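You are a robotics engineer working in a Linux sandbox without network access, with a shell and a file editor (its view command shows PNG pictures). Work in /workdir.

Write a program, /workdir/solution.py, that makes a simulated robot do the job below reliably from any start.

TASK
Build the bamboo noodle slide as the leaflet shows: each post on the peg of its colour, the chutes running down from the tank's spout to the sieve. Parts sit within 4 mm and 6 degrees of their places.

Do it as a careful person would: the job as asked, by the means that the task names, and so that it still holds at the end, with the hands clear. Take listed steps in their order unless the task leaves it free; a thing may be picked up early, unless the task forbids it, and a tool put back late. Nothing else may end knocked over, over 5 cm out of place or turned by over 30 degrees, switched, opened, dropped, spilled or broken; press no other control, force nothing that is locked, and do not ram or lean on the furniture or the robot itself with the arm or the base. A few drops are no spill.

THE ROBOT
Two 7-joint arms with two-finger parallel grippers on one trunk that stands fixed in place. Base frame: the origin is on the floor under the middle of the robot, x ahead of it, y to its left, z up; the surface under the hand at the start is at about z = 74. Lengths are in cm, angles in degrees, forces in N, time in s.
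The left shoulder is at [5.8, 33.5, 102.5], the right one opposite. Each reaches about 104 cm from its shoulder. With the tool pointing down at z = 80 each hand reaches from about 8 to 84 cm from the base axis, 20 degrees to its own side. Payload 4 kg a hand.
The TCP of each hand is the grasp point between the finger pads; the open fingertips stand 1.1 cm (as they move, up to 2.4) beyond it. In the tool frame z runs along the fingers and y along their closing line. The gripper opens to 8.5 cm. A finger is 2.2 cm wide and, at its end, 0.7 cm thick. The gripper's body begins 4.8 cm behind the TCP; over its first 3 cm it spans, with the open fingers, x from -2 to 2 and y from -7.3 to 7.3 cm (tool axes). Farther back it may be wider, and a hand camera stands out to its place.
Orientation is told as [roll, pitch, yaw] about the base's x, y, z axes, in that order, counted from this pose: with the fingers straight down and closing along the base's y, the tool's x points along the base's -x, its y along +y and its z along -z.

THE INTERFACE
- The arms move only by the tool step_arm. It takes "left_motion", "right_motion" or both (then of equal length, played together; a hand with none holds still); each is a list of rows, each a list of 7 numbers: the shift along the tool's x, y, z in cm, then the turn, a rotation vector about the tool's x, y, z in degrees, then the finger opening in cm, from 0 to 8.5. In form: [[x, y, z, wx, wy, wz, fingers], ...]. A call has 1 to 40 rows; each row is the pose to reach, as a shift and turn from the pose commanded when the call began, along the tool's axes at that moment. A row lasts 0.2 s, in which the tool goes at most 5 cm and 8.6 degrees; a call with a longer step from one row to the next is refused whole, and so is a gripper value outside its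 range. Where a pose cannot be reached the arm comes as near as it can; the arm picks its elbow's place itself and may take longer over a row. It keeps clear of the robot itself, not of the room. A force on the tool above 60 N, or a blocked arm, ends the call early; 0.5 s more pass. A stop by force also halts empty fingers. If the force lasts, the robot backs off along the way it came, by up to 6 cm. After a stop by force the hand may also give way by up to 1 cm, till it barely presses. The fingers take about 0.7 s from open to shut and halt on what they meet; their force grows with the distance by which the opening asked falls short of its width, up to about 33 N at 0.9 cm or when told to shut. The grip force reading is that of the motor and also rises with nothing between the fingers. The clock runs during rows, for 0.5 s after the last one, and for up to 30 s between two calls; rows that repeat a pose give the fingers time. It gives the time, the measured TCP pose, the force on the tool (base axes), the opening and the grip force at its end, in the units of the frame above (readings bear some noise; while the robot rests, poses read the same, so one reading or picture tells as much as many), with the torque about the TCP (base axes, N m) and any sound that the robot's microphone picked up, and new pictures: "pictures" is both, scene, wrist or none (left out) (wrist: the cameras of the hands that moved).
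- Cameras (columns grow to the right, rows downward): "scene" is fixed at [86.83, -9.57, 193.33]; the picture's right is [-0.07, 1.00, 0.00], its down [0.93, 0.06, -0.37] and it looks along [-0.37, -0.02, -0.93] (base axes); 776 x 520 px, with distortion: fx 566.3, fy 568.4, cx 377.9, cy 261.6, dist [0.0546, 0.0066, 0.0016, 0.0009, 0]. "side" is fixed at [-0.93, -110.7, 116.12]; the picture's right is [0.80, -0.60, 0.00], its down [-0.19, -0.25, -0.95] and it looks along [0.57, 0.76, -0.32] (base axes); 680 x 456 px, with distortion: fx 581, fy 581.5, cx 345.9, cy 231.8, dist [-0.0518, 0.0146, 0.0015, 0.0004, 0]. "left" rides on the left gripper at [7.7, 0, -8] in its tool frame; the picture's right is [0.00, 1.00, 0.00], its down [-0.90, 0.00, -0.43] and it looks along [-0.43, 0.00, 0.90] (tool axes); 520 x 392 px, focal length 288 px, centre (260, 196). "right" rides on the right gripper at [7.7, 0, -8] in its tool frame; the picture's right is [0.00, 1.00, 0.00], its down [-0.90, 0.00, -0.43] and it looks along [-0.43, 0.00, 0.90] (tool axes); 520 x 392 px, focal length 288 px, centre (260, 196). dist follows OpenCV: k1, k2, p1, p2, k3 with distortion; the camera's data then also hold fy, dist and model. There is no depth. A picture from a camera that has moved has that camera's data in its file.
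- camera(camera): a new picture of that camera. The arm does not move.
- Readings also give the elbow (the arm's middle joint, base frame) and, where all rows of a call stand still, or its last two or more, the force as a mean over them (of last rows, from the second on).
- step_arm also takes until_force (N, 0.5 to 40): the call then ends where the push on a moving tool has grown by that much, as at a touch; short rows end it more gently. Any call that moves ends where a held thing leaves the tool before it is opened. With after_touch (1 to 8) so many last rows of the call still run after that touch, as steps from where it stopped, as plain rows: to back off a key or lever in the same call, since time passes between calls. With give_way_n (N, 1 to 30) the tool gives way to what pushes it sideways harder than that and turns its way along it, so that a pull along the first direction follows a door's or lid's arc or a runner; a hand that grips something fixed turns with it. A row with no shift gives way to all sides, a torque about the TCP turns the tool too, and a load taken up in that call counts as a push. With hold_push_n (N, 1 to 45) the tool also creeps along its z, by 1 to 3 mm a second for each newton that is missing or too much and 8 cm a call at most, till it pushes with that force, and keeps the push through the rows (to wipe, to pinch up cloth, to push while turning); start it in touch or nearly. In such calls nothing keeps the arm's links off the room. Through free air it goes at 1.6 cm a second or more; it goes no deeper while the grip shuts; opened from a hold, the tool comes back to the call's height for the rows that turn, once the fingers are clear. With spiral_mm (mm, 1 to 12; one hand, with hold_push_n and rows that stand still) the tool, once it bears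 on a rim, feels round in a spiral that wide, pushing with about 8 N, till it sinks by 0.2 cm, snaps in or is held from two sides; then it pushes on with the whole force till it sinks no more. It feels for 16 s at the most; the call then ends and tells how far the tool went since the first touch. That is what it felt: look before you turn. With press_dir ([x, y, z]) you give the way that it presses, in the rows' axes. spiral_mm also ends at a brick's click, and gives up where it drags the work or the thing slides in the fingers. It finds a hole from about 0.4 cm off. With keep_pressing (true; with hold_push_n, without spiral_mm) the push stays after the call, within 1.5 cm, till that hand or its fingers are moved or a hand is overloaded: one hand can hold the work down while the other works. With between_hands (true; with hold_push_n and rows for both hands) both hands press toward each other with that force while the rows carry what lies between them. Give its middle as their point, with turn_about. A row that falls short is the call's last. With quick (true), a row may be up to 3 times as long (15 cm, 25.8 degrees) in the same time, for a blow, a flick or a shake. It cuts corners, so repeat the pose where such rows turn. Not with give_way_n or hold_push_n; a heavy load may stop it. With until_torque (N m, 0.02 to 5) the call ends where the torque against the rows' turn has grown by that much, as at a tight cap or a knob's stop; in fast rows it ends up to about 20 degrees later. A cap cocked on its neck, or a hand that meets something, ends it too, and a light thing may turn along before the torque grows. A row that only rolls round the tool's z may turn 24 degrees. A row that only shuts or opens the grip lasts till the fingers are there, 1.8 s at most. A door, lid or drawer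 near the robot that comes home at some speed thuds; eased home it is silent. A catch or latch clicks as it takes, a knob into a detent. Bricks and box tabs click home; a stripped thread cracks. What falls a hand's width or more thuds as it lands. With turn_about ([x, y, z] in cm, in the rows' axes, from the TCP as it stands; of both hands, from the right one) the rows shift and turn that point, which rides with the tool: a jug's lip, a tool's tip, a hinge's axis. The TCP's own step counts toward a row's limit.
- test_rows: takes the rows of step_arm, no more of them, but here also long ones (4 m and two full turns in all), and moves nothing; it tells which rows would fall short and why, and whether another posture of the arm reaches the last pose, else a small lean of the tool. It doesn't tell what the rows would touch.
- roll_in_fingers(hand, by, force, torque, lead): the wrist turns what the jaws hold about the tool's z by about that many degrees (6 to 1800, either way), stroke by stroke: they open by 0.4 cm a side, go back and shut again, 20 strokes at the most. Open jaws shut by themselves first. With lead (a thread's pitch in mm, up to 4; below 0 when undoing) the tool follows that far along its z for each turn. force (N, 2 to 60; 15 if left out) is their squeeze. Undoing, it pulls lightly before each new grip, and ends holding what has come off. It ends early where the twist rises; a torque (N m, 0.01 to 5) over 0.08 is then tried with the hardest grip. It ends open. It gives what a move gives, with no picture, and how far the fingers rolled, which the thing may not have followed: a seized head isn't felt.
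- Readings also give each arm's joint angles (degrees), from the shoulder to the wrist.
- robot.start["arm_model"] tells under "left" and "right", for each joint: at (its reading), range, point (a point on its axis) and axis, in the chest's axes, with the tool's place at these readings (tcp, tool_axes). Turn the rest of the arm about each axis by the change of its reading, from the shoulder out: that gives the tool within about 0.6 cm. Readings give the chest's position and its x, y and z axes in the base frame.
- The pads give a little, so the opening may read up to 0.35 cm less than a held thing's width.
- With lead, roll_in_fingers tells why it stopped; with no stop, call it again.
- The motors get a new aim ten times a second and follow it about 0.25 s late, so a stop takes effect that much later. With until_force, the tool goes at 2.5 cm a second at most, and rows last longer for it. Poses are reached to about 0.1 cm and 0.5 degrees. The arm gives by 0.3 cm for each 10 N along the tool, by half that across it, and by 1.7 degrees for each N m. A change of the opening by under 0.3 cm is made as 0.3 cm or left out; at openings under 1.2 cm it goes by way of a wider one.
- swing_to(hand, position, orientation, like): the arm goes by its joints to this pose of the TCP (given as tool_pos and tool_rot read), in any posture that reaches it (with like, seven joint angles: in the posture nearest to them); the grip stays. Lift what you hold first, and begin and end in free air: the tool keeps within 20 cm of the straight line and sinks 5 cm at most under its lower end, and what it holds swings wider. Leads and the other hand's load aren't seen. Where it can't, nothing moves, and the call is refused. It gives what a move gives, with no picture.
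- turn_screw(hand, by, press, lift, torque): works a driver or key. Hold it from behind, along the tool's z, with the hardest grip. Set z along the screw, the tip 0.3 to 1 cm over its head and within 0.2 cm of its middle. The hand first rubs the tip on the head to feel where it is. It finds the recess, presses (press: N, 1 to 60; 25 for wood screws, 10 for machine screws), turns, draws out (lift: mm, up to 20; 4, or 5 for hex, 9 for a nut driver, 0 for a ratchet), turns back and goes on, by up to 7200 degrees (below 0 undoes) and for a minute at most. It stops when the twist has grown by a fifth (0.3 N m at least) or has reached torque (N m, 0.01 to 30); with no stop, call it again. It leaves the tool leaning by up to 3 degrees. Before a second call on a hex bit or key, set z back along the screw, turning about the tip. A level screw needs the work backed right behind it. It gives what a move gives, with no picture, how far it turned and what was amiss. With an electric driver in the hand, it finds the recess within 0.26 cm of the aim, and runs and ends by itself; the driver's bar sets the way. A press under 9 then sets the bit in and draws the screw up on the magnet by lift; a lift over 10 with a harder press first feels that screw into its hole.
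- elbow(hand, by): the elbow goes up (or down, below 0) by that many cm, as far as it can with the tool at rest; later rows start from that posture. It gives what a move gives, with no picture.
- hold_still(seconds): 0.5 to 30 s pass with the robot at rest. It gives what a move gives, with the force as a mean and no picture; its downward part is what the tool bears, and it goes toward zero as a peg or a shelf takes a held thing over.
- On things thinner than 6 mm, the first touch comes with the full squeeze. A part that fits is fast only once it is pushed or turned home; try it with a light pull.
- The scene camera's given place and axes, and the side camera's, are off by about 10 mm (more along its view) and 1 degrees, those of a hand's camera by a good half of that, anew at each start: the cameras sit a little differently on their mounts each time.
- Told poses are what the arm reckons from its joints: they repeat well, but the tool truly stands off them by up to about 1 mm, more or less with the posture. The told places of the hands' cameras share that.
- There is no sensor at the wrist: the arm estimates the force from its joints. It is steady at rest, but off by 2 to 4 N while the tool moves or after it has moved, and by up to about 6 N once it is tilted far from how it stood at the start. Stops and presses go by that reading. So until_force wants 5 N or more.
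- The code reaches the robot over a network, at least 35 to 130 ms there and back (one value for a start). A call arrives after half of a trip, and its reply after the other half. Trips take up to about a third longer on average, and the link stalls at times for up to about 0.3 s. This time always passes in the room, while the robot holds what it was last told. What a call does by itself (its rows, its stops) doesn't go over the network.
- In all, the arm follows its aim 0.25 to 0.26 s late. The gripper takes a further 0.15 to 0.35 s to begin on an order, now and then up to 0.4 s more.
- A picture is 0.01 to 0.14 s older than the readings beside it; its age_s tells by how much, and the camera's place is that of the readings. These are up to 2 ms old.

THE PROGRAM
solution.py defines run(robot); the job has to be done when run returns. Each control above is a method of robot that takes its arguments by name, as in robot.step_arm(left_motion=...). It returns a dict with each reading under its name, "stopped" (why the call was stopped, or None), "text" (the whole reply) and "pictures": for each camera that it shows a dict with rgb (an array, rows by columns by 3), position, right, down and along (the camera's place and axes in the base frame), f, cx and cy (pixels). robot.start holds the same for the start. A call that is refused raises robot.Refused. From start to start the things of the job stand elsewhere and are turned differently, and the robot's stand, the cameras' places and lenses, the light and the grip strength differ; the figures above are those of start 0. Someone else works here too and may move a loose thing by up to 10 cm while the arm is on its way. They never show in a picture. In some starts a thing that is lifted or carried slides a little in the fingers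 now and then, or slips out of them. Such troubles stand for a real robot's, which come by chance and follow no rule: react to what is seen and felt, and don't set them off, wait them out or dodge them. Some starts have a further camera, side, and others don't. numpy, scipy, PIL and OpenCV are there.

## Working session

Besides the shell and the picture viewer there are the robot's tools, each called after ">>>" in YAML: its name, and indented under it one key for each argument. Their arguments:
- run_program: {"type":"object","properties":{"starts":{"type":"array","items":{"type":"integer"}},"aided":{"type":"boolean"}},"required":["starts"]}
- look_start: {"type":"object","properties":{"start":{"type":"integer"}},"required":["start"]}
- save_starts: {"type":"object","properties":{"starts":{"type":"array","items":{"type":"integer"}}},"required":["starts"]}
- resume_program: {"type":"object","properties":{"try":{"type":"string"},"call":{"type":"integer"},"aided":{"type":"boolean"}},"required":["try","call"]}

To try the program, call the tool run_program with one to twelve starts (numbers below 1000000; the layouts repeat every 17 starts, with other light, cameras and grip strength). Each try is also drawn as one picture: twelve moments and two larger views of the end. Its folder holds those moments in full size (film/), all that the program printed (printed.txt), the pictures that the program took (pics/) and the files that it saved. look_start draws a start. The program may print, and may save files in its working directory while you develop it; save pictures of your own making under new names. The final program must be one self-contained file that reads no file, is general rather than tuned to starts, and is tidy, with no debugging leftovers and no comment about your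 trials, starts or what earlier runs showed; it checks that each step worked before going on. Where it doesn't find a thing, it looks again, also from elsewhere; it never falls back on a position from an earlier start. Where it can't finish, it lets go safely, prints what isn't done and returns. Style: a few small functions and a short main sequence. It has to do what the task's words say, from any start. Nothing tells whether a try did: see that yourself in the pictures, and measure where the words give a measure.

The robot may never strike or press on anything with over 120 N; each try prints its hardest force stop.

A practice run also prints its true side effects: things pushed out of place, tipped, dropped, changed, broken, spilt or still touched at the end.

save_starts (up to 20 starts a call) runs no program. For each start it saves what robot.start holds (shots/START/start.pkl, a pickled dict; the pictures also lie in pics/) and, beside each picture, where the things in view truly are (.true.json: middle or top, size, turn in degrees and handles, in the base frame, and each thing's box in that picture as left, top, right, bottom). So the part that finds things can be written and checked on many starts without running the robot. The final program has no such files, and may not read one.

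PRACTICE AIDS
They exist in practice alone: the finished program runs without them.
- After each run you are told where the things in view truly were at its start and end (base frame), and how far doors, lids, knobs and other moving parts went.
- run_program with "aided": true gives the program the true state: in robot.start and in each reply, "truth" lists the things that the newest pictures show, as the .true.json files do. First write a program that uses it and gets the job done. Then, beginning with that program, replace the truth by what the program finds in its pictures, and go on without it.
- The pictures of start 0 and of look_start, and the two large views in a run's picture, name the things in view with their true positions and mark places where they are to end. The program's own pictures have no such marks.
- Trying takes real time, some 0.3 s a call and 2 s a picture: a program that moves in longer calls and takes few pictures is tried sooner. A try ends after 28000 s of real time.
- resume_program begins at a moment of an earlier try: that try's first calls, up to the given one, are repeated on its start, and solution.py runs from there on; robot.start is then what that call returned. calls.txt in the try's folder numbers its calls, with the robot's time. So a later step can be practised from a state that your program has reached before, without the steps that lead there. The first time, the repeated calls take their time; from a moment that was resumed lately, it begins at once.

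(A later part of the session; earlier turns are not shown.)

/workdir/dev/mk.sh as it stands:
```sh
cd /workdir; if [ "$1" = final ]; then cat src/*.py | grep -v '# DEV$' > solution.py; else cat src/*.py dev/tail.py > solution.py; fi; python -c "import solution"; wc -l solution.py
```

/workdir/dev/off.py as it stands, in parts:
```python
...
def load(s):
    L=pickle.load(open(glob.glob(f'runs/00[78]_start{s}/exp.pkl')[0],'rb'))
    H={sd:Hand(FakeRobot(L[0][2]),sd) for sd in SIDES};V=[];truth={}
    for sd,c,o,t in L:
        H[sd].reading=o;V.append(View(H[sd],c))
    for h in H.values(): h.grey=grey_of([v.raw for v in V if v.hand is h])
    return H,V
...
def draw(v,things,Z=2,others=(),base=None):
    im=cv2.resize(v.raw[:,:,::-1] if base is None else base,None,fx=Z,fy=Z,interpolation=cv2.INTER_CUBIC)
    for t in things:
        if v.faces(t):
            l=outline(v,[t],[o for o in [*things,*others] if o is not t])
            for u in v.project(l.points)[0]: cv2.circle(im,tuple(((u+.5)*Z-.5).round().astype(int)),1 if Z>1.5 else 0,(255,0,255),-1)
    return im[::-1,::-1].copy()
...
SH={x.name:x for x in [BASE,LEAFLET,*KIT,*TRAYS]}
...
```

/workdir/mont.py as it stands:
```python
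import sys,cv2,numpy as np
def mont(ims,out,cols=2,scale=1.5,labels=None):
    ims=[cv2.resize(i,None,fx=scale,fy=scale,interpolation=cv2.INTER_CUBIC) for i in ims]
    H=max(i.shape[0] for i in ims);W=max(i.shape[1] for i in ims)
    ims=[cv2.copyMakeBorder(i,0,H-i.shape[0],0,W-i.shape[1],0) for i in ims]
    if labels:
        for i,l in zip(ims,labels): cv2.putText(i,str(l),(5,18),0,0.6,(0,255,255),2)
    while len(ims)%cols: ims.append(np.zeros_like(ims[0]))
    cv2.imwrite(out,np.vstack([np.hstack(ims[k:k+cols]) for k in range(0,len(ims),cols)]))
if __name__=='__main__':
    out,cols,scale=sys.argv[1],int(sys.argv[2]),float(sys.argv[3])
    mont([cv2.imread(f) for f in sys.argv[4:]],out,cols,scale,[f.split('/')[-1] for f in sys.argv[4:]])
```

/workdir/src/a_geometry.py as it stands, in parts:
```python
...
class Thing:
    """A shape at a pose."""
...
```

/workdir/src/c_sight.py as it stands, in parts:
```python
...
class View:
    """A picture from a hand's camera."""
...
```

```bash
cd /workdir; cat src/e_bench.py src/f_plan.py
```

```text
# ---------------------------------------------------------------- what stands where

WORK_AREA = np.array([(17, -94), (92, 58)])
LEAST, SURE = 0.17, 0.3  # scores of a search
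GONE, THERE = 0.14, 0.25  # shares of matching edges
FLAT = np.array([1, 1, 0.01, 0.01, 0.01, 1])
LANDMARKS = np.array([(*place, BASE_TOP) for place in [*sum(PEGS.values(), []), *CUP_RINGS, TUB_RING]])
KIT = {CHUTE: 3, TUB: 1, SIEVE: 1, TANK: 1, CUP: 2, **{post: 2 for post in POSTS.values()}, LID: 1, SPOUT: 1}
Guess = namedtuple("Guess", "score thing")


def refit(thing, views, others, spread, axes=None):
    """A thing where the views show it, and how well its edges match there."""
    change, match = fit([thing], views, others, spread, axes)
    return Thing(thing.shape, change @ thing.T), match


def sightings(T, views):
    """The base as each view that covers it would place it, starting from a pose, and how well it matches."""
    fits = [(view, refit(Thing(BASE, T), [view], [], FLAT * (1.3, 1.3, 1, 1, 1, 2))[0]) for view in views
            if view.inside(view.project(moved(T, LANDMARKS))[0]).sum() >= 7]
    return [(view, *refit(base, [view], [], (0.2, 0.2, 0.5, 1, 1, 0.5))) for view, base in fits]


def find_base(views):
    guesses = [T @ end for T in Evidence(views, [], *WORK_AREA).candidates(BASE, 0, TABLE_TOP, 2)
               for end in (SAME, turn(z=180))]
    return Thing(BASE, max(guesses, key=lambda T: sum(match for *_, match in sightings(T, views))))


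def calibrate(hands, views, rough):
    """Works out, from how the base shows in the views, where it is and how each camera sits on its hand."""
    def unpack(x):
        for hand, offset in zip(hands, x[6:].reshape(-1, 6)):
            hand.mount = shift(*offset[:3]) @ turn(*offset[3:])
        return nudged(rough.T, x[:6])

    def misfit(x):
        marks = moved(unpack(x), LANDMARKS)
        errors = [(view.project(marks)[0] - spots)[view.inside(spots)].ravel() / 0.5 for view, spots in seen]
        return np.concatenate([*errors, x / np.r_[9, 9, 0.05, 0.05, 0.05, 9, np.tile([0.6] * 6, len(hands))]])

    seen = [(view, view.project(moved(base.T, LANDMARKS))[0])
            for view, base, match in sightings(rough.T, views) if match > 0.25]
    if any(sum(view.hand is hand for view, _ in seen) < 2 for hand in hands):
        raise Trouble("the base does not show well enough")
    return Thing(BASE, unpack(least_squares(misfit, np.zeros(6 + 6 * len(hands)), loss="soft_l1").x))


def find_leaflet(views, base):
    """The leaflet stands where the views agree on what is printed on its page."""
    def agreed(x, yaw):
        plane = shift(x, base.centre[1], TABLE_TOP) @ turn(z=yaw) @ PAGE @ turn(y=-90) @ shift(y=-40)
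        shown = np.array([view.flattened(detail, plane, (40, 160)) for view, detail in zip(views, details)])
        return np.convolve(np.cbrt(shown.sum(0) ** 2 - (shown ** 2).sum(0)).sum(0), np.ones(84), "valid")

    greys = [np.log(view.rgb.mean(2) + 8) for view in views]
    details = [np.clip(cv2.GaussianBlur(g, (0, 0), 2) - cv2.GaussianBlur(g, (0, 0), 7), -0.1, 0.1) for g in greys]
    x, yaw = base.centre[0] + 24, 0
    for xs, yaws in ((np.arange(-12, 13), np.arange(-15, 16, 3)), (np.arange(-3, 4) / 4, np.arange(-2, 3))):
        x, yaw = max(itertools.product(x + xs, yaw + yaws), key=lambda guess: agreed(*guess).max())
    aside = CELL * agreed(x, yaw).argmax() - 19
    rough = Thing(LEAFLET, shift(x, base.centre[1], TABLE_TOP) @ turn(z=yaw) @ shift(y=aside))
    return refit(rough, views, [base], FLAT * (0.3, 1.5, 1, 1, 1, 0.5))[0]


def ground(points, things, margin):
    """The height of the table, tray or base under each point, with these grown by a margin."""
    heights = np.full(len(points), TABLE_TOP)
    for thing in things:
        if thing.shape in (BASE, *TRAYS):
            half = thing.shape.solids[0].half
            on = (np.abs(moved(inv(thing.T), points)[:, :2]) < half[:2] + margin).all(1)
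            heights[on] = TABLE_TOP + 2 * half[2]
    return heights


def judged(thing, views, others, spread=(0.7, 0.7, 0.5, 8, 8, 6)):
    """A guess fitted to the views and scored by its edges, its colours and how it rests on the ground."""
    thing, _ = refit(thing, views, others, spread)
    thing, match = refit(thing, views, others, (0.3, 0.3, 0.3, 5, 5, 3))
    sunk = np.max(ground(thing.skin, others, -0.3) - thing.skin[:, 2])
    score = match * colour_match(thing, views, others) * np.interp(sunk, (0.2, 1.5), (1, 0.5))
    return Guess(0 if overlaps(thing, others) else score, thing)


def settled(thing, others):
    """A thing put exactly on the ground, and exactly level, where it nearly is so."""
    T = thing.T
    for rest in thing.shape.rests:
        up = T[:3, :3] @ rest[2, :3] if thing.shape is not SPOUT else unit(UP - T[:3, 2] * T[2, 2])
        if angle(up, UP) < 2.5:
            T = nudged(T, np.r_[0, 0, 0, unit(np.cross(up, UP)) * angle(up, UP)], thing.shape.centre)
    skin = moved(T, thing.shape.skin)
    sunk = np.max(ground(skin, others, -0.3) - skin[:, 2])
    return Thing(thing.shape, shift(z=sunk) @ T if abs(sunk) < 0.45 else T)


def overlaps(thing, others):
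    near = [other.skin for other in others if norm(other.centre - thing.centre) < other.shape.radius + 2]
    return bool(near) and np.mean(cKDTree(np.vstack(near)).query(thing.skin)[0] < 0.25) > 0.3


def best_of(guesses):
    return max(guesses, key=lambda guess: guess.score)


def right_way_round(guess, views, others):
    for other in guess.thing.shape.lookalikes if guess.score > LEAST else ():
        guess = best_of([guess, judged(Thing(guess.thing.shape, guess.thing.T @ other), views, others)])
    return guess


def search(shape, views, known, area):
    """The likeliest place of a shape besides the known things; odd rests are tried if the usual one fails."""
    evidence, best = Evidence(views, known, *area), Guess(-1, None)
    for rest in range(len(shape.rests)):
        for T in evidence.candidates(shape, rest, TABLE_TOP + TRAY_TOP / 2, 4):
            best = best_of([best, judged(Thing(shape, T), views, known)])
        if best.score > SURE:
            break
    return right_way_round(best, views, known)


def find_trays(views, known, area):
    """The trays on the two sides of the base, each turned so that its x points away from the robot."""
    middle, trays = known[0].centre[1], []
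    for shape, half in zip(TRAYS, ([(area[0, 0], middle), area[1]], [area[0], (area[1, 0], middle)])):
        guesses = [T @ turn(z=90 * round(-heading(T[:3, 0]) / 90))
                   for T in Evidence(views, known, *np.array(half)).candidates(shape, 0, TABLE_TOP, 5)]
        tray, match = max((refit(Thing(shape, T), views, known, FLAT * (1.5, 1.5, 1, 1, 1, 4)) for T in guesses),
                          key=lambda pair: pair[1])
        trays += [tray] if match > 0.25 else []
    return trays


# ---------------------------------------------------------------- keeping clear

BACK, LIFT = 4.5, 4.0
Plan = namedtuple("Plan", "cost hand thing grip pick place")
NO_PLAN = Plan(np.inf, *[None] * 5)


@lru_cache(256)
def gripper_boxes(width, opening):
    """Boxes around a gripper whose fingers move between two openings: x from, x to, |y| from, |y| to, and front."""
    tip, inner, outer = fingertips(width), width / 2, opening / 2
    return np.array([(-1.1, 1.1, inner, outer + 0.75, tip), (-1.1, 1.1, inner, outer + 1.45, tip - 0.6),
                     (-1.5, 1.5, inner, outer + 3.0, tip - 3.75), (-2, 2, inner, outer + 3.8, tip - 5.5),
                     (-2, 2, 0, 7.2, -6), (-2, 2, 0, 3.75, -4.8), (-3.75, 3.75, 0, 3.75, -10.5),
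                     (6.5, 10.2, 0, 1.4, -8.6), (-5.7, -3, 0, 2, -8.6), (-5, 8.3, 0, 4.8, -14.2)])


def box_gap(boxes, points):
    """The least distance, up to 3 cm, from points in the tool's frame to boxes that reach back to the wrist."""
    x, y, z = points[:, 0], np.abs(points[:, 1]), points[:, 2]
    near = (y < 11) & (x > -9) & (x < 13) & (z < 5.5) & (z > -38)
    x, y, z = x[near, None], y[near, None], z[near, None]
    gaps = [np.maximum(boxes[:, 0] - x, x - boxes[:, 1]), np.maximum(boxes[:, 2] - y, y - boxes[:, 3]), z - boxes[:, 4]]
    return np.sqrt((np.maximum(gaps, 0) ** 2).sum(0).min(initial=9))


class Room:
    """The things that a hand and its load have to keep clear of."""

    def __init__(self, things):
        self.things = things
        points = np.vstack([thing.skin for thing in things])
        self.points = points[points[:, 2] > ground(points, things, 0.1) + 0.1]
        self.tree = cKDTree(self.points)

    def height(self, points):
        return np.min(points[:, 2] - ground(points, self.things, 0.3))

    def gaps(self, side, T, boxes, load=None):
        """How far an arm with its tool at a pose, and its load, stay from the things and from the ground."""
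        corners = np.vstack([np.c_[boxes[:, x], y * boxes[:, 3], boxes[:, 4]] for x in (0, 1) for y in (-1, 1)])
        _, _, (elbow,), (wrist,) = posture(side, T[None])
        arm = np.linspace(wrist, elbow, 8)
        aside = min(box_gap(boxes, moved(inv(T), self.points)), self.tree.query(arm, distance_upper_bound=12)[0].min() - 7)
        above = min(self.height(moved(T, corners)), self.height(arm) - 7)
        if load is not None:
            skin = moved(T @ load.T, load.shape.skin[::4])
            aside, above = min(aside, self.tree.query(skin, distance_upper_bound=3)[0].min()), min(above, self.height(skin))
        return aside, above

    def crowding(self, side, T, grip):
        """The cost of the gripper's nearness to things while it opens or shuts at a pose, or lifts from there."""
        aside, above = self.gaps(side, T, gripper_boxes(grip.width, grip.opening))
        if aside < 0.2 or above < 0.12:
            return np.inf
        if T[2, 2] > -0.99:
            lifted = [self.gaps(side, shift(z=z) @ T, gripper_boxes(grip.width, grip.width))[0] for z in (2.5, 6)]
            aside = min(aside, *lifted)
        return 8 * max(0, 1 - aside / 1.3) ** 2 if aside >= 0.2 else np.inf

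    def cheapest(self, side, poses, costs, grip, bound=np.inf):
        """Of poses with costs of their own, the one that costs least with its crowding, if under a bound."""
        best = None
        for index in np.argsort(costs):
            if costs[index] >= bound:
                break
            cost = costs[index] + self.crowding(side, poses[index], grip)
            if cost < bound:
                bound, best = cost, poses[index]
        return (np.inf if best is None else bound), best


def strain(side, poses):
    """The cost of working at poses, which the arm must also reach when drawn back and when lifted."""
    least = np.min([slack(side, p) for p in (poses, poses @ shift(z=-BACK), shift(z=LIFT + 2) @ poses)], axis=0)
    return np.where(least > 4, 8 * np.maximum(0, 1 - least / 28) ** 2, np.inf)


@lru_cache
def usable_grips(shape):
    """The grips in which only the fingers' pads touch the shape."""
    return [grip for grip in shape.grips
            if box_gap(gripper_boxes(grip.width + 0.5, grip.width)[2:], moved(inv(grip.T), shape.skin)) > 0.25]


def plan_move(hands, thing, goal, room, whim, firm=True, bound=np.inf):
    """The cheapest way to take a thing to a goal in one grip; whims are random costs that vary a second try."""
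    grips, best = [grip for grip in usable_grips(thing.shape) if grip.firm or not firm], NO_PLAN
    tools = thing.shape.spins[None] @ np.array([grip.T for grip in grips])[:, None]
    for hand in hands:
        picks, places = thing.T @ tools, goal @ tools
        pick_costs, place_costs = strain(hand.side, picks), strain(hand.side, places)
        own = np.array([grip.cost for grip in grips]) + whim(len(grips))
        floors = own + pick_costs.min(1) + place_costs.min(1)
        for k in np.argsort(floors):
            spare = min(bound, best.cost) - own[k]
            if floors[k] >= spare + own[k]:
                break
            first, pick = room.cheapest(hand.side, picks[k], pick_costs[k], grips[k], spare - place_costs[k].min())
            if pick is not None:
                second, place = room.cheapest(hand.side, places[k], place_costs[k], grips[k], spare - first)
                if place is not None:
                    best = Plan(own[k] + first + second, hand, thing, grips[k], pick, place)
    return best


def free_spots(shape, room, area):
    """Upright poses for a shape on level ground with room around it, the roomiest and most central first."""
    rest, spots = shape.rests[0], []
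    flat = cKDTree(room.points[:, :2])
    outline_of_foot = moved(rest, shape.skin[::9])
    for x, y in itertools.product(np.arange(area[0, 0] + 5, 75, 2.0), np.arange(area[0, 1] + 8, area[1, 1] - 8, 2.0)):
        for yaw in (0,) if shape.is_round and shape is not SPOUT else range(0, 360, 45):
            foot = moved(shift(x, y) @ turn(z=yaw), outline_of_foot)
            room_left = min(flat.query(foot[:, :2], distance_upper_bound=7)[0].min(), 6, foot[:, 0].min() - area[0, 0])
            if room_left > 2:
                heights = ground(np.vstack([foot + (a, b, 0) for a in (-1, 1) for b in (-1, 1)]), room.things, 0)
                if np.ptp(heights) == 0 and heights[0] < TABLE_TOP + BASE_TOP - 0.1:
                    spots.append((np.hypot(x - 45, y + 3) / 8 - room_left, shift(x, y, heights[0]) @ turn(z=yaw) @ rest))
    return [T for _, T in sorted(spots, key=lambda spot: spot[0])]


def within_reach(side, courses, wanted):
    """The courses, each moved toward or away from the shoulder as little as it takes to have the wanted slack."""
    out = courses[:, :2] - shoulder(side)[:2]
    way = np.c_[unit(out) * np.sign(48 - norm(out, axis=1, keepdims=True)), np.zeros((len(out), 4))]
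    tries = courses[:, None] + np.arange(0, 20, 0.5)[:, None] * way[:, None]
    good = slack(side, poses_of(tries)) >= wanted
    return tries[np.arange(len(tries)), good.argmax(1)] if good.any(1).all() else None


def route(hand, goal, room, opening):
    """Three legs to a pose: up, across at the lowest height that is clear, and down."""
    def clear(leg, boxes, least):
        return leg is not None and all((np.array(room.gaps(hand.side, T, boxes, hand.load)) >= least).all()
                                       for T in poses_of(leg))

    def line(a, b):
        count = int(max(norm((b - a)[:3]) / 1.5, norm((b - a)[3:]) / 6)) + 2
        return within_reach(hand.side, np.linspace(a, b, count), wanted)

    ends = hand.course, course_of(hand.side, goal)
    wanted = min(8, slack(hand.side, poses_of(ends)).min() - 0.01)
    width = round(min(hand.read("gripper_width"), WIDE_OPEN), 1)
    openings = (width, width, width) if hand.load else (width, max(width, opening), opening)
    boxes = [gripper_boxes(min(width, each), each) for each in openings]
    least = [0.6 * np.minimum(room.gaps(hand.side, poses_of(end), box, hand.load), 1) - 0.01
             for end, box in zip(ends, boxes[::2])]
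    for height in max(ends[0][2], ends[1][2]) + np.arange(0, 40, 1.5):
        first, last = (np.r_[end[:2], height, end[3:]] for end in ends)
        across_there = line(first, last)
        if clear(across_there, boxes[1], 2):
            legs = [line(ends[0], first), across_there, line(last, ends[1])]
            if clear(legs[0], boxes[0], least[0]) and clear(legs[2], boxes[2], least[1]):
                return legs
    raise Trouble("there is no clear way")
```

```bash
cd /workdir; cat src/g_task.py dev/tail.py
```

```text
# ---------------------------------------------------------------- moving about and looking

CRUISE = 108
SURVEY = {"right": [(48, -5, -90), (62, -25, -90), (40, -42, -90), (55, -54, -90), (42, -74, 90), (62, -52, 90),
                    (44, -34, 90)],
          "left": [(62, 24, 90), (42, 12, 90), (55, -5, 90), (44, 4, -90), (60, 20, -90), (42, 36, -90)]}


class Bench:
    """The hands, and what is known to stand where."""

    def __init__(self, robot):
        self.hands = [Hand(robot, side) for side in SURVEY]
        self.base, self.area, self.fixtures, self.loose, self.built = None, WORK_AREA, [], [], {}
        self.last_seen, self.random = None, np.random.default_rng(0)

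    def things(self, *without):
        return [thing for thing in (self.base, *self.fixtures, *self.built.values(), *self.loose) if thing not in without]

    def missing(self):
        held = [hand.load for hand in self.hands if hand.load]
        return list((Counter(KIT) - Counter(thing.shape for thing in self.things() + held)).elements())

    def forget(self, thing):
        self.loose, self.last_seen = [other for other in self.loose if other is not thing], thing.centre

    def goal(self, step):
        """Where a step's part belongs, given where the parts that carry it really stand."""
        goal = self.base.T @ step.T
        if not step.anchors:
            return goal
        meant = np.array([moved(self.base.T @ STEPS[k].T, point) for k, point in step.anchors])
        found = np.array([moved(self.built[k].T, point) for k, point in step.anchors])
        yaw = heading(found[-1] - found[0]) - heading(meant[-1] - meant[0])
        return shift(*found.mean(0)[:2]) @ turn(z=yaw) @ shift(*-meant.mean(0)[:2]) @ goal


def viewpoint(place, yaw, off):
    """The tool pose that has the camera at a place, looking so many degrees off straight down."""
    return shift(*place) @ turn(z=yaw) @ turn(y=25.6 - off) @ FINGERS_DOWN @ shift(-7.7, 0, 8)


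def fly(hand, goal):
    """Goes straight to a pose, high above everything."""
    if hand.play(paced([hand.course, course_of(hand.side, goal)], 4.6)):
        raise Trouble(f"the {hand.side} arm was stopped")
    hand.raise_elbow()


def travel(bench, hand, goal, opening=WIDE_OPEN):
    """Goes to a pose, clear of everything known, and sets an empty hand's opening on the way."""
    opening = hand.opening if hand.load else opening
    up, *onward = (paced(leg, pace) for leg, pace in zip(route(hand, goal, Room(bench.things()), opening), (3.5, 4.6, 3)))
    openings = [hand.opening] * len(up) + [opening] * sum(map(len, onward))
    stop = hand.play(np.vstack([up, *onward]), openings)
    note("travel", hand.side, goal[:3, 3], len(openings), stop, gap(hand.pose, goal), hand.read("joint angles"))  # DEV
    if stop or norm(hand.pose[:3, 3] - goal[:3, 3]) > 0.8:
        raise Trouble(f"the {hand.side} arm did not arrive")
    hand.raise_elbow()


def park(bench, hand):
    """Takes a hand out of the way, high at its own side."""
    goal = poses_of([42, 62 * SIDES[hand.side], CRUISE, 0, 0, 180])
    if norm(hand.pose[:3, 3] - goal[:3, 3]) > 2:
        if bench.base is None:
            fly(hand, shift(z=CRUISE - hand.pose[2, 3]) @ hand.pose)
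            fly(hand, goal)
        else:
            travel(bench, hand, goal)


def make_way(bench, hand):
    for other in bench.hands:
        if other is not hand:
            park(bench, other)


def sweep(bench):
    """Views of the whole table."""
    views = []
    for hand in bench.hands:
        make_way(bench, hand)
        for number, (x, y, yaw) in enumerate(SURVEY[hand.side]):
            goal = viewpoint((x, y, CRUISE + 9), yaw, 12)
            if bench.base is None:
                fly(hand, shift(z=max(0, CRUISE - 2 - hand.pose[2, 3])) @ hand.pose) if number == 0 else None
                fly(hand, goal)
            else:
                travel(bench, hand, goal)
            views.append(hand.look())
    return views


def vantage_points(hand, target, room, height):
    """The poses from which a hand's camera can look down on a point from a height above it."""
    poses = np.array([viewpoint(target + height * (UP + np.tan(np.radians(off)) * turn(z=yaw)[:3, 0] * -1), yaw, off)
                      for off in (22, 38) for yaw in range(0, 360, 20)])
    poses = poses[slack(hand.side, poses) > 12]
    return [T for T in poses if min(room.gaps(hand.side, T, gripper_boxes(0, WIDE_OPEN))) > 3]


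def look_around(bench, target, count, hands, height=29):
    """Views of a point from sides far apart, by whichever of the hands has most choice."""
    room = Room(bench.things())
    hand, poses = max(((hand, vantage_points(hand, target, room, height)) for hand in hands), key=lambda pair: len(pair[1]))
    chosen, views = poses[:0], []
    for _ in range(min(count, len(poses))):
        chosen.append(max(poses, key=lambda T: min([angle(T[:3, 0], C[:3, 0]) for C in chosen], default=0)
                          + 40 * bench.random.random()))
    make_way(bench, hand)
    for T in sorted(chosen, key=lambda T: abs(course_of(hand.side, T)[5] - hand.course[5])):
        travel(bench, hand, T)
        views.append(hand.look())
    return views


def find_missing(bench, views, area, least):
    for shape in bench.missing():
        score, thing = search(shape, views, bench.things(), area)
        note("search", round(score, 2), desc(thing))  # DEV
        if score > least:
            bench.loose.append(settled(thing, bench.things()))


def recheck(bench, views):
    """Forgets the loose things that the views should show but don't."""
    for thing in list(bench.loose):
        others = bench.things(thing)
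        if sum(len(outline(view, [thing], others).points) for view in views if view.faces(thing)) > 40:
            match = refit(thing, views, others, (0.2, 0.2, 0.15, 2, 2, 2))[1]
            if match < GONE:
                note("gone", round(match, 2), desc(thing))  # DEV
                bench.forget(thing)


def survey(bench):
    """Finds the base, calibrates the cameras on it and finds everything else."""
    views = sweep(bench)
    for hand in bench.hands:
        hand.grey = grey_of([view.raw for view in views if view.hand is hand])
    bench.base = find_base(views)
    bench.fixtures = [find_leaflet(views, bench.base)]
    for hand in bench.hands[::-1]:
        views += look_around(bench, bench.base.centre, 2, [hand])
    bench.base = calibrate(bench.hands, views, bench.base)
    bench.fixtures = [find_leaflet(views, bench.base)]
    bench.area = Evidence(views, [bench.base], *WORK_AREA).table()
    bench.fixtures += find_trays(views, bench.things(), bench.area)
    note("base", desc(bench.base), bench.area.ravel(), *map(desc, bench.fixtures))  # DEV
    find_missing(bench, views, bench.area, LEAST)


def look_for_missing(bench):
    """Looks for what is missing, first near where it was last seen and then all over the table."""
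    if bench.missing() and bench.last_seen is not None:
        low, high = bench.area
        middle = np.clip(bench.last_seen[:2], low + 3, high - 3)
        views = look_around(bench, np.r_[middle, TABLE_TOP + 2], 3, bench.hands)
        recheck(bench, views)
        find_missing(bench, views, np.clip([middle - 20, middle + 20], low, high), SURE)
    if bench.missing():
        views = sweep(bench)
        recheck(bench, views)
        find_missing(bench, views, bench.area, LEAST)
    bench.last_seen = None


# ---------------------------------------------------------------- handling

def measure(bench, thing, view, spread):
    """Corrects a resting thing's pose from a close view; tells the change and how well it matches."""
    others = bench.things(thing)
    fitted, match = refit(thing, [view], others, spread)
    before, thing.T = thing.T, settled(fitted, others).T if thing in bench.loose else fitted.T
    snap("measure", view, [thing], others, round(match, 2), gap(before, thing.T))  # DEV
    return thing.T @ inv(before), match


def pick(bench, plan):
    """Takes hold of a loose thing, after a last look at it, and lifts it."""
    hand, thing, grip = plan.hand, plan.thing, plan.grip
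    make_way(bench, hand)
    travel(bench, hand, plan.pick @ shift(z=-BACK), grip.opening)
    view = hand.look()
    change, match = measure(bench, thing, view, (0.3, 0.3, 0.1, 1.5, 1.5, 2))
    if match < THERE:
        bench.forget(thing)
    recheck(bench, [view])
    if bench.last_seen is not None or norm(moved(change, plan.pick[:3, 3]) - plan.pick[:3, 3]) > 0.8:
        raise Trouble("things have moved")
    grasp = change @ plan.pick
    stop = hand.play(np.vstack([grasp[None] @ shift(z=z) for z in np.linspace(-BACK, 0, 10)]), until_force=8)
    if not stop:
        hand.set_fingers(max(grip.width - 1.2, 0))
    note("grasp", stop, hand.read("gripper_width"), grip.width, hand.read("grip_force"), hand.read("contact_force"), gap(hand.pose, grasp))  # DEV
    bench.forget(thing)
    hand.grip = grip
    if stop or abs(hand.read("gripper_width") - grip.width + 0.05) > 0.45:
        let_go(hand)
        raise Trouble(f"the fingers missed the {thing.shape.name}")
    hand.load, bench.last_seen = Thing(thing.shape, inv(hand.pose) @ thing.T), None
    if hand.go(shift(z=LIFT) @ hand.pose, 1.5):
        raise Trouble(f"the {thing.shape.name} did not lift")


def let_go(hand):
    """Opens the fingers a little and draws them back."""
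    hand.set_fingers(hand.grip.opening)
    hand.load = None
    hand.go(hand.pose @ shift(z=-BACK), 1.2)


def holds(hand):
    return abs(hand.read("gripper_width") - hand.grip.width + 0.05) < 0.5


def measure_load(bench, hand, view):
    """Corrects how the load lies in the fingers, in which it may have slid or swivelled."""
    thing, match = refit(hand.carried, [view], bench.things(), (0.3, 0.08, 0.4, 2, 5, 2), hand.pose)
    snap("load", view, [thing], bench.things(), round(match, 2), gap(hand.pose, thing.T @ inv(hand.load.T)))  # DEV
    if match < THERE or not holds(hand):
        raise Trouble(f"the {thing.shape.name} is not in the fingers as it should be")
    hand.load.T = inv(hand.pose) @ thing.T


def measure_site(bench, step, view):
    """Corrects the base with all that is built on it, and then each part that is to carry the step's part."""
    site = [bench.base, *bench.built.values()]
    others = bench.things(*site) + [view.hand.carried]
    change, match = fit(site, [view], others, (0.2, 0.2, 0.03, 0.05, 0.05, 0.3), shift(*bench.goal(step)[:3, 3]))
    snap("site", view, [Thing(t.shape, change @ t.T) for t in site], others, round(match, 2), gap(shift(*bench.goal(step)[:3, 3]), change @ shift(*bench.goal(step)[:3, 3])))  # DEV
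    if match < THERE:
        raise Trouble("the base is not where it was")
    for thing in site:
        thing.T = change @ thing.T
    for thing in {bench.built[k] for k, _ in step.anchors}:
        before = thing.T  # DEV
        fitted, match = refit(thing, [view], bench.things(thing) + others[-1:], (0.1, 0.1, 0.02, 0.6, 0.6, 1), thing.T)
        thing.T = fitted.T if match > THERE else thing.T
        snap("support", view, [fitted], bench.things(thing) + others[-1:], round(match, 2), gap(before, thing.T))  # DEV


def placement(bench, hand, goal):
    """The tool pose that has the load at a goal, with little turning from where the tool is."""
    poses = goal @ hand.load.shape.spins @ inv(hand.load.T)
    turning = np.array([abs(course_of(hand.side, T)[5] - hand.course[5]) for T in poses]) / 300
    pose = Room(bench.things()).cheapest(hand.side, poses, strain(hand.side, poses) + turning, hand.grip)[1]
    if pose is None:
        raise Trouble(f"the {hand.load.shape.name} cannot be placed in this grip")
    return pose


def peek(bench, hand, step, above):
    """A pose at or beside the one given, from which the load doesn't hide the parts that are to carry it."""
    def shown(T):
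        eye, marks = moved(T, (7.7, 0, -8)), np.array([moved(bench.built[k].T, point) for k, point in step.anchors])
        marks = np.vstack([marks + offset for offset in itertools.product((-1.2, 1.2), (-1.2, 1.2), (0.3,))])
        blockers = [Thing(hand.load.shape, T @ hand.load.T), Thing(gripper_of(hand.grip.width), T)]
        ahead = moved(inv(T), marks) - (7.7, 0, -8)
        inside = (np.abs(np.degrees(np.arctan2(-ahead[:, 0], ahead[:, 2])) - 25.6) < 32)
        return np.mean(inside & (cast(blockers, eye, unit(marks - eye))[0] > norm(marks - eye, axis=1)))

    if not step.anchors:
        return above
    room, boxes = Room(bench.things()), gripper_boxes(hand.grip.width, hand.grip.width)
    poses = [shift(*turn(z=yaw)[:3, 0] * far) @ above for far in (2.5, 4.5) for yaw in range(0, 360, 30)]
    poses = [T for T in poses if slack(hand.side, T) > 6 and min(room.gaps(hand.side, T, boxes, hand.load)) > 1.3]
    return max([above, *poses], key=lambda T: shown(T) - 0.03 * norm(T[:3, 3] - above[:3, 3]))


def push_home(hand, place, way, step):
    """Pushes the load in along a way, feeling for the fit if it catches; tells whether it went all the way."""
    def short():
        return (place[:3, 3] - hand.pose[:3, 3]) @ way

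    stop = hand.go(shift(*0.5 * way) @ place, 0.4, until_force=6)
    note("touch", stop, round(short(), 2), hand.read("contact_force"), gap(place, hand.pose))  # DEV
    if step.force > 6 or short() > 0.2:
        feel = {"spiral_mm": 4} if short() > 0.3 else {}
        stop = hand.play([hand.pose] * 4, hold_push_n=step.force, press_dir=(way @ hand.pose[:3, :3]).tolist(), **feel)
        note("press", stop, round(short(), 2), hand.read("contact_force"), gap(place, hand.pose), hand.reading["text"][:330])  # DEV
    return short() < 0.25


def mount(bench, hand, index):
    """Carries the load to its place, pushes it home, lets go and checks that it sits there."""
    step = STEPS[index]
    way = bench.base.T[:3, :3] @ step.way
    hover = shift(*-way * (step.depth + 0.8))
    travel(bench, hand, peek(bench, hand, step, shift(z=1.5) @ hover @ placement(bench, hand, bench.goal(step))))
    view = hand.look()
    measure_load(bench, hand, view)
    measure_site(bench, step, view)
    poses = bench.goal(step) @ step.shape.spins @ inv(hand.load.T)
    place = min(poses, key=lambda T: norm(turn_of(inv(hand.pose) @ T)))
    hand.go(shift(z=0.7) @ hover @ place)
    if abs(way[2]) < 0.5:
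        hand.go(hover @ place)
    if not push_home(hand, place, way, step):
        hand.go(hover @ place, 1.0)
        raise Trouble(f"the {step.shape.name} did not go home")
    thing = bench.built[index] = Thing(step.shape, place @ hand.load.T)
    let_go(hand)
    change, match = measure(bench, thing, hand.look(), (0.15, 0.15, 0.1, 1, 1, 1.5))
    if match < THERE:
        bench.forget(bench.built.pop(index))
        raise Trouble(f"the {step.shape.name} did not stay in its place")


def set_down(bench, hand, spot):
    """Stands the load on a free spot."""
    travel(bench, hand, shift(z=2.5) @ placement(bench, hand, spot))
    measure_load(bench, hand, hand.look())
    place = min(spot @ hand.load.shape.spins @ inv(hand.load.T), key=lambda T: norm(turn_of(inv(hand.pose) @ T)))
    hand.go(shift(z=1) @ place)
    hand.go(shift(z=-0.8) @ place, 0.4, until_force=6)
    bench.loose.append(settled(hand.carried, bench.things()))
    let_go(hand)


# ---------------------------------------------------------------- the job

def plan_detour(bench, thing, goal, whim):
    """A move to a free spot from which the thing can go on to its goal, if it has one."""
    room, best = Room(bench.things(thing)), (NO_PLAN, None)
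    spots = [T for T in free_spots(thing.shape, Room(bench.things()), bench.area)]
    for spot in spots[:120:5]:
        first = plan_move(bench.hands, thing, spot, room, whim, firm=False, bound=best[0].cost)
        if first.hand and goal is not None:
            onward = plan_move(bench.hands, Thing(thing.shape, spot), goal, room, whim, bound=best[0].cost - first.cost)
            first = first._replace(cost=first.cost + onward.cost)
        if first.cost < best[0].cost:
            best = first._replace(cost=first.cost - 1), spot
    return best


def next_move(bench, step, whim):
    """What to move next for a step, and the spot to set it down on if it can't go straight to its place."""
    goal, things = bench.goal(step), [thing for thing in bench.loose if thing.shape is step.shape]
    if not things:
        raise Trouble(f"no {step.shape.name} is to be seen")
    plan = min((plan_move(bench.hands, thing, goal, Room(bench.things(thing)), whim) for thing in things),
               key=lambda plan: plan.cost)
    if plan.hand:
        return plan, None
    plan, spot = min((plan_detour(bench, thing, goal, whim) for thing in things), key=lambda pair: pair[0].cost)
    if plan.hand:
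        return plan, spot
    places = [thing.centre for thing in things] + [goal[:3, 3]]
    neighbours = sorted((thing for thing in bench.loose if thing not in things),
                        key=lambda thing: cKDTree(thing.skin).query(places)[0].min())
    for thing in neighbours[:3]:
        plan, spot = plan_detour(bench, thing, None, whim)
        if plan.hand:
            return plan, spot
    raise Trouble(f"the {step.shape.name} cannot be reached")


def recover(bench):
    """After trouble: notes a load that is gone as missing."""
    for hand in bench.hands:
        if hand.load and not holds(hand):
            bench.forget(hand.carried)
            hand.load = None


def build(bench, index):
    """Does one step of the leaflet, trying again in other ways when something goes wrong."""
    step = STEPS[index]
    for attempt in range(6):
        try:
            hand = next((hand for hand in bench.hands if hand.load), None)
            if hand is None:
                look_for_missing(bench)
                plan, spot = next_move(bench, step, lambda count: bench.random.uniform(0, attempt, count))
                note("plan", index, plan.hand.side, round(plan.cost, 1), desc(plan.thing), course_of(plan.hand.side, plan.pick), course_of(plan.hand.side, plan.place), spot is not None)  # DEV
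                hand = plan.hand
                pick(bench, plan)
                if spot is not None:
                    set_down(bench, hand, spot)
                    continue
            return mount(bench, hand, index)
        except Trouble as trouble:
            note("TROUBLE", index, trouble)  # DEV
            reason = trouble
            recover(bench)
    raise Trouble(f"{step.shape.name}: {reason}")


def run(robot):
    bench = Bench(robot)
    survey(bench)
    for index in range(len(STEPS)):
        build(bench, index)
    for hand in bench.hands:
        park(bench, hand)


import pickle, time, traceback, os
np.set_printoptions(precision=2, suppress=True, linewidth=250)
LOG = dict(f=None, n=0, t=0, calls=0, truth=None, snaps=[])
SH = {x.name: x for x in [BASE, LEAFLET, *KIT, *TRAYS]}
def note(*a):
    if LOG['f'] is None: LOG['f'] = open('log.txt', 'w')
    a = [np.round(np.array(x, float), 2) if isinstance(x, (list, np.ndarray)) else x for x in a]
    print(f"[{LOG['calls']} {LOG['t']:.0f}s]", *[str(x).replace('\n', ' ') for x in a], file=LOG['f'], flush=True)
    if a[0] == 'TROUBLE': print(LOG['calls'], *a[1:])
def desc(t):
    return f'{t.shape.name} {t.centre.round(2)} yaw {heading(t.T[:3,0]):.1f} tilt {angle(t.T[:3,2],UP):.1f}'
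def gap(A, B):
    return np.r_[B[:3, 3] - A[:3, 3], turn_of(B @ inv(A))].round(2)
def truth_near(t):
    tr = LOG['truth']; tr = tr['things'] if isinstance(tr, dict) else tr
    if not tr: return ''
    b = min(tr, key=lambda x: norm(np.array(x['centre']) - t.centre))
    return f"true {b['centre']} {b['yaw']} {b['tilt']}" if norm(np.array(b['centre']) - t.centre) < 3 else ''
def snap(name, v, things, others, *a):
    LOG['n'] += 1
    note(name, f"#{LOG['n']}", *a, desc(things[0]), truth_near(things[0]))
    LOG['snaps'].append(dict(n=LOG['n'], name=name, png=cv2.imencode('.png', v.raw)[1] if not LOG['snaps'] or LOG.get('v') is not v else None, told=v.told, mount=v.hand.mount, grey=v.hand.grey,
        side=v.hand.side, pose=v.gripper.T, width=v.hand.read('gripper_width'), things=[(t.shape.name, t.T) for t in things], others=[(t.shape.name, t.T) for t in others], truth=LOG['truth']))
    LOG['v'] = v
class Proxy:
    def __init__(s, r): s.r = r; s.start = r.start; s.Refused = r.Refused; s.f = open('replies.txt', 'w')
    def __getattr__(s, name):
        def call(**k):
            LOG['calls'] += 1
            o = getattr(s.r, name)(**k)
            LOG['t'] = o.get('time_s', LOG['t'])
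            if name == 'camera': LOG['truth'] = o.get('truth')
            print(LOG['calls'], name, {a: (len(b), np.round(b[-1], 2).tolist()) if a.endswith('motion') else b for a, b in k.items()}, o['text'].replace('\n', ' | ')[:1500] if name != 'camera' else '', file=s.f, flush=True)
            if LOG['calls'] > MAXCALLS: raise SystemExit
            return o
        return call
MAXCALLS = 900
real_run = run
def run(robot):
    t = time.process_time()
    try: real_run(Proxy(robot))
    except BaseException: note('CRASH', traceback.format_exc()); print(traceback.format_exc()[-600:])
    note('cpu', time.process_time() - t)
    pickle.dump(LOG['snaps'], open('snaps.pkl', 'wb'))
```

>>> run_program:
  starts: [0]
  aided: true

```text
start 0: the program ran to its end; ended at 60 s after 33 calls; force stops 0; side effects: none; picture: runs/009_start0/film.png
truly, at the start (base frame, cm): noodle slide base middle [48.6, -19.4, 75.7], turned -91.0 degrees; red-banded bamboo post middle [51.0, 3.0, 77.3], turned -90.0 degrees; red-banded bamboo post middle [37.2, 14.3, 77.3], turned -138.0 degrees; yellow-banded bamboo post middle [51.0, 9.2, 79.2], turned -90.0 degrees; yellow-banded bamboo post middle [61.6, 36.2, 78.4], turned -4.0 degrees; blue-banded bamboo post middle [51.0, 15.4, 81.1], turned -90.0 degrees; blue-banded bamboo post middle [57.8, 15.4, 81.1], turned -90.0 degrees; white-banded bamboo post middle [51.0, 21.6, 82.8], turned -90.0 degrees; white-banded bamboo post middle [57.8, 21.6, 82.8], turned -90.0 degrees; bamboo chute middle [44.6, -49.6, 77.2], turned 90.0 degrees; bamboo chute middle [51.4, -49.6, 77.2], turned 90.0 degrees; bamboo chute middle [73.7, -59.7, 76.4], turned -122.0 degrees; bamboo water tank middle [35.6, 24.9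, 78.5], turned -142.0 degrees; cane spout middle [54.3, 5.4, 75.4], turned -91.0 degrees; tank lid middle [49.2, 30.4, 75.3], turned -135.0 degrees; striped dipping cup middle [43.2, 11.7, 77.1], turned -90.0 degrees
truly, at the end (base frame, cm): noodle slide base middle [48.6, -19.4, 75.7], turned -91.0 degrees; red-banded bamboo post middle [51.0, 3.0, 77.3], turned -90.0 degrees; red-banded bamboo post middle [37.2, 14.3, 77.3], turned -138.0 degrees; yellow-banded bamboo post middle [51.0, 9.2, 79.2], turned -90.0 degrees; yellow-banded bamboo post middle [61.6, 36.2, 78.4], turned -4.0 degrees; blue-banded bamboo post middle [51.0, 15.4, 81.1], turned -90.0 degrees; blue-banded bamboo post middle [57.8, 15.4, 81.1], turned -90.0 degrees; white-banded bamboo post middle [51.0, 21.6, 82.8], turned -90.0 degrees; white-banded bamboo post middle [57.8, 21.6, 82.8], turned -90.0 degrees; bamboo chute middle [44.6, -49.6, 77.2], turned 90.0 degrees; bamboo chute middle [51.4, -49.6, 77.2], turned 90.0 degrees; bamboo chute middle [73.7, -59.7, 76.4], turned -122.0 degrees; bamboo water tank middle [35.6, 24.9, 78.5], turned -142.0 degrees; cane spout middle [54.3, 5.4, 75.4], turned -91.0 degrees; tank lid middle [49.2, 30.4, 75.3], turned -135.0 degrees; striped dipping cup middle [43.2, 11.7, 77.1], turned -90.0 degrees
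Traceback (most recent call last):
  File "solution.py", line 1564, in run
    try: real_run(Proxy(robot))
         ~~~~~~~~^^^^^^^^^^^^^^
  File "solution.py", line 1517, in run
    survey(bench)
    ~~~~~~^^^^^^^
  File "solution.py", line 1270, in survey
    bench.base = calibrate(bench.hands, views, bench.base)
                 ~~~~~~~~~^^^^^^^^^^^^^^^^^^^^^^^^^^^^^^^^
  File "solution.py", line 876, in calibrate
    raise Trouble("the base does not show well enough")
<run_path>.Trouble: the base does not show well enough
```

```bash
cd /workdir; ls runs/009_start0 runs/009_start0/pics; cat runs/009_start0/log.txt | head -30; cat dev/off.py; cat dev/survey0.py | head -80
```

```text
runs/009_start0:
calls.txt
film
film.png
log.txt
pics
printed.txt
replies.txt
snaps.pkl
solution.py

runs/009_start0/pics:
000_left.json
000_left.png
000_right.json
000_right.png
000_scene.json
000_scene.png
000_side.json
000_side.png
006_right.json
006_right.png
009_right.json
009_right.png
011_right.json
011_right.png
014_right.json
014_right.png
017_right.json
017_right.png
019_right.json
019_right.png
021_right.json
021_right.png
028_left.json
028_left.png
030_left.json
030_left.png
032_left.json
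032_left.png
035_left.json
035_left.png
037_left.json
037_left.png
039_left.json
039_left.png
[33 60s] travel left [ 42.  62. 108.] 16 None [ 0.11  0.   -0.03 -0.2  -0.   -0.1 ] [-54.1  22.4 -23.6  74.1   9.   85.1  31.3]
[33 60s] CRASH Traceback (most recent call last):   File "solution.py", line 1564, in run     try: real_run(Proxy(robot))          ~~~~~~~~^^^^^^^^^^^^^^   File "solution.py", line 1517, in run     survey(bench)     ~~~~~~^^^^^^^   File "solution.py", line 1270, in survey     bench.base = calibrate(bench.hands, views, bench.base)                  ~~~~~~~~~^^^^^^^^^^^^^^^^^^^^^^^^^^^^^^^^   File "solution.py", line 876, in calibrate     raise Trouble("the base does not show well enough") <run_path>.Trouble: the base does not show well enough 
[33 60s] cpu 3.850029618
import pickle,glob,sys,time,os
for f in sorted(glob.glob('src/[a-g]_*.py')): exec(compile(open(f).read(),f,'exec'))
from mont import mont
np.set_printoptions(precision=2,suppress=True,linewidth=170)
class FakeRobot:
    def __init__(s,st): s.start=st
def load(s):
    L=pickle.load(open(glob.glob(f'runs/00[78]_start{s}/exp.pkl')[0],'rb'))
    H={sd:Hand(FakeRobot(L[0][2]),sd) for sd in SIDES};V=[];truth={}
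    for sd,c,o,t in L:
        H[sd].reading=o;V.append(View(H[sd],c))
    for h in H.values(): h.grey=grey_of([v.raw for v in V if v.hand is h])
    return H,V
NAMES={'noodle slide base':BASE,'bamboo chute':CHUTE,'bamboo water tank':TANK,'cane spout':SPOUT,'tank lid':LID,'striped dipping cup':CUP,**{f'{n}-banded bamboo post':POSTS[b] for n,b in(('red',RED),('yellow',YELLOW),('blue',BLUE),('white',WHITE))}}
def truth_of(s):
    import json
    T={}
    for f in glob.glob(f'shots/{s}/pics/*.true.json'):
        for t in json.load(open(f))['things']: T[(t['name'],*t['centre'])]=t
    return list(T.values())
def draw(v,things,Z=2,others=(),base=None):
    im=cv2.resize(v.raw[:,:,::-1] if base is None else base,None,fx=Z,fy=Z,interpolation=cv2.INTER_CUBIC)
    for t in things:
        if v.faces(t):
            l=outline(v,[t],[o for o in [*things,*others] if o is not t])
            for u in v.project(l.points)[0]: cv2.circle(im,tuple(((u+.5)*Z-.5).round().astype(int)),1 if Z>1.5 else 0,(255,0,255),-1)
    return im[::-1,::-1].copy()
PAL=np.array([(255,0,255),(0,200,0),(150,230,255),(60,140,190),(0,100,255),(0,40,140),(50,60,90),(0,0,255),(0,255,255),(255,0,0),(255,255,255),(130,130,130),(0,0,0)],'u1')
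def paints(v): return PAL[v.odds[:13].argmax(0)][::-1,::-1].copy()
def loadcal(s):
    H,V=load(s);bT,m=pickle.load(open(f'dev/cal{s}.pkl','rb'))
    for k in H:H[k].mount=m[k]
    return H,V,Thing(BASE,bT)
def desc(t):
    z=t.T[:3,2];return f'{t.shape.name:12s} {t.centre.round(1)} yaw {heading(t.T[:3,0]):.0f} tilt {angle(z,UP):.0f}'
SH={x.name:x for x in [BASE,LEAFLET,*KIT,*TRAYS]}
def found(s): return [Thing(SH[n],T) for n,T in pickle.load(open(f'dev/found{s}.pkl','rb'))]
def crop(v,th,others,size=300,R=None,show=True,paint=False):
    u,d=v.project(th.centre);r=(R or th.shape.radius*1.15)*v.focal/d;k=size/2/r
    M=np.array([[-k,0,size/2+k*u[0]],[0,-k,size/2+k*u[1]]])
    im=cv2.warpAffine(PAL[v.odds[:13].argmax(0)] if paint else v.raw[:,:,::-1],M,(size,size),flags=cv2.INTER_NEAREST if paint else cv2.INTER_CUBIC)
    if show:
        for p in v.project(outline(v,[th],others).points)[0]: cv2.circle(im,tuple((M@np.r_[p,1]).round().astype(int)),1,(255,0,255),-1)
    return im
def bestviews(V,th,others,n):
    return sorted([v for v in V if v.faces(th) and v.inside(v.project(th.centre)[0],25)],key=lambda v:-len(outline(v,[th],others).points))[:n]

import pickle
def viewpoint(place, yaw, off):
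    return shift(*place) @ turn(z=yaw) @ turn(y=25.6 - off) @ FINGERS_DOWN @ shift(-7.7, 0, 8)
SURVEY={'right':[(48,-5,-90),(62,-25,-90),(40,-42,-90),(55,-54,-90),(42,-74,90),(62,-52,90),(44,-34,90)],
 'left':[(62,24,90),(42,12,90),(55,-5,90),(44,4,-90),(60,20,-90),(42,36,-90)]}
def swivel(h):
    S=shoulder(h.side);T=h.pose;n=unit(T[:3,3]-30.95*T[:3,2]-S);up=unit(UP-n*n[2]);e=np.array(h.read('elbow'))-S
    return round(np.degrees(np.arctan2(e@np.cross(up,n)*SIDES[h.side],e@up)))
def run(robot):
    H={s:Hand(robot,s) for s in SIDES};log=[];txt=open('log.txt','w')
    def go(h,T):
        st=h.go(T);e=inv(T)@h.pose
        print(h.side,np.round(T[:3,3]),'sl',slack(h.side,[T]).round(),'err',norm(e[:3,3]).round(2),norm(turn_of(e)).round(2),'sw',swivel(h),np.round(h.read('joint angles')),np.round(posture(h.side,T[None])[0][0]),h.read('elbow'),h.reading['time_s'],st,file=txt,flush=True)
        if abs(swivel(h))>20:
            P=h.pose;h.reading=robot.elbow(hand=h.side,by=30);e=inv(P)@h.pose
            print('  elbow',swivel(h),np.round(h.read('joint angles')),h.reading['time_s'],norm(e[:3,3]).round(2),norm(turn_of(e)).round(2),h.reading['stopped'],h.reading['text'][:150].replace('\n',' '),file=txt,flush=True)
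    def park(h): go(h,pose_of(np.r_[42,62*SIDES[h.side],108,0,0,180]))
    def shot(h):
        o=robot.camera(camera=h.side);log.append((h.side,o['pictures'][h.side],{k:v for k,v in h.reading.items() if k not in('pictures','truth','text')},o.get('truth')))
    tr=robot.start['truth'];tr=tr['things'] if isinstance(tr,dict) else tr
    b=[t for t in tr if 'base' in t['name']][0]['centre']
    for h in H.values(): go(h,shift(z=108-h.pose[2,3])@h.pose)
    park(H['left'])
    for s in('right','left'):
        h=H[s]
        for x,y,yaw in SURVEY[s]:
            go(h,viewpoint((x,y,117),yaw,12));shot(h)
        for yaw,dx,dy in((90,0,-10),(180,9,0)) if s=='right' else((-90,-6,21),(215,4,14)):
            go(h,viewpoint((b[0]+dx,b[1]+dy,105),yaw,25));shot(h)
        go(h,shift(z=108-h.pose[2,3])@h.pose)
        park(h)
    pickle.dump(log,open('exp.pkl','wb'))
```

```bash
cd /workdir; sed -i 's/gripper_boxes(0, WIDE_OPEN))) > 3\]/gripper_boxes(0, WIDE_OPEN))) > 2.5]/' src/g_task.py; sh dev/mk.sh
cat > dev/sv.py <<'EOF'
"""python dev/sv.py RUN n1 n2 ... : overlay snaps"""
import sys
exec(open('dev/off.py').read())
class H_:
    def __init__(s,d): s.mount=d['mount'];s.grey=d['grey'];s.side=d['side'];s.pose=d['pose'];s.w=d['width']
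    def read(s,n): return s.w
def snaps(run):
    S=pickle.load(open(glob.glob(f'runs/{run}*/snaps.pkl')[0],'rb'));png=None
    for d in S:
        if d['png'] is not None: png=d['png']
        d['png']=png
    return {d['n']:d for d in S}
def view_of(d):
    T=d['told'];raw=cv2.imdecode(d['png'],1)
    return View(H_(d),dict(right=T[:3,0],down=T[:3,1],along=T[:3,2],position=T[:3,3],rgb=raw,f=d.get('f',288),cx=260,cy=196))
def things_of(l): return [Thing(SH[n],T) for n,T in l]
if __name__=='__main__':
    S=snaps(sys.argv[1]);ims=[]
    for n in map(int,sys.argv[2:]):
        d=S[n];v=view_of(d)
        im=draw(v,things_of(d['things']),Z=1.5 if len(sys.argv)>4 else 2,others=things_of(d['others']))
        cv2.putText(im,f"{n} {d['name']}",(5,22),0,0.7,(0,255,255),2);ims.append(im)
    while len(ims)%2 and len(ims)>1: ims.append(ims[0]*0)
    cv2.imwrite('v/a.png',np.vstack([np.hstack(ims[i:i+2]) for i in range(0,len(ims),2)]))
EOF
python - <<'EOF'
import json
print(json.load(open('/workdir/runs/009_start0/pics/006_right.json')))
EOF
```

```text
1567 solution.py
{'position': [48.02, -5.08, 116.91], 'right': [1.0, -0.0013, -0.002], 'down': [-0.0009, -0.9789, 0.2043], 'along': [-0.0023, -0.2043, -0.9789], 'f': 288.3, 'cx': 260.0, 'cy': 196.0, 'age_s': 0.03}
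```

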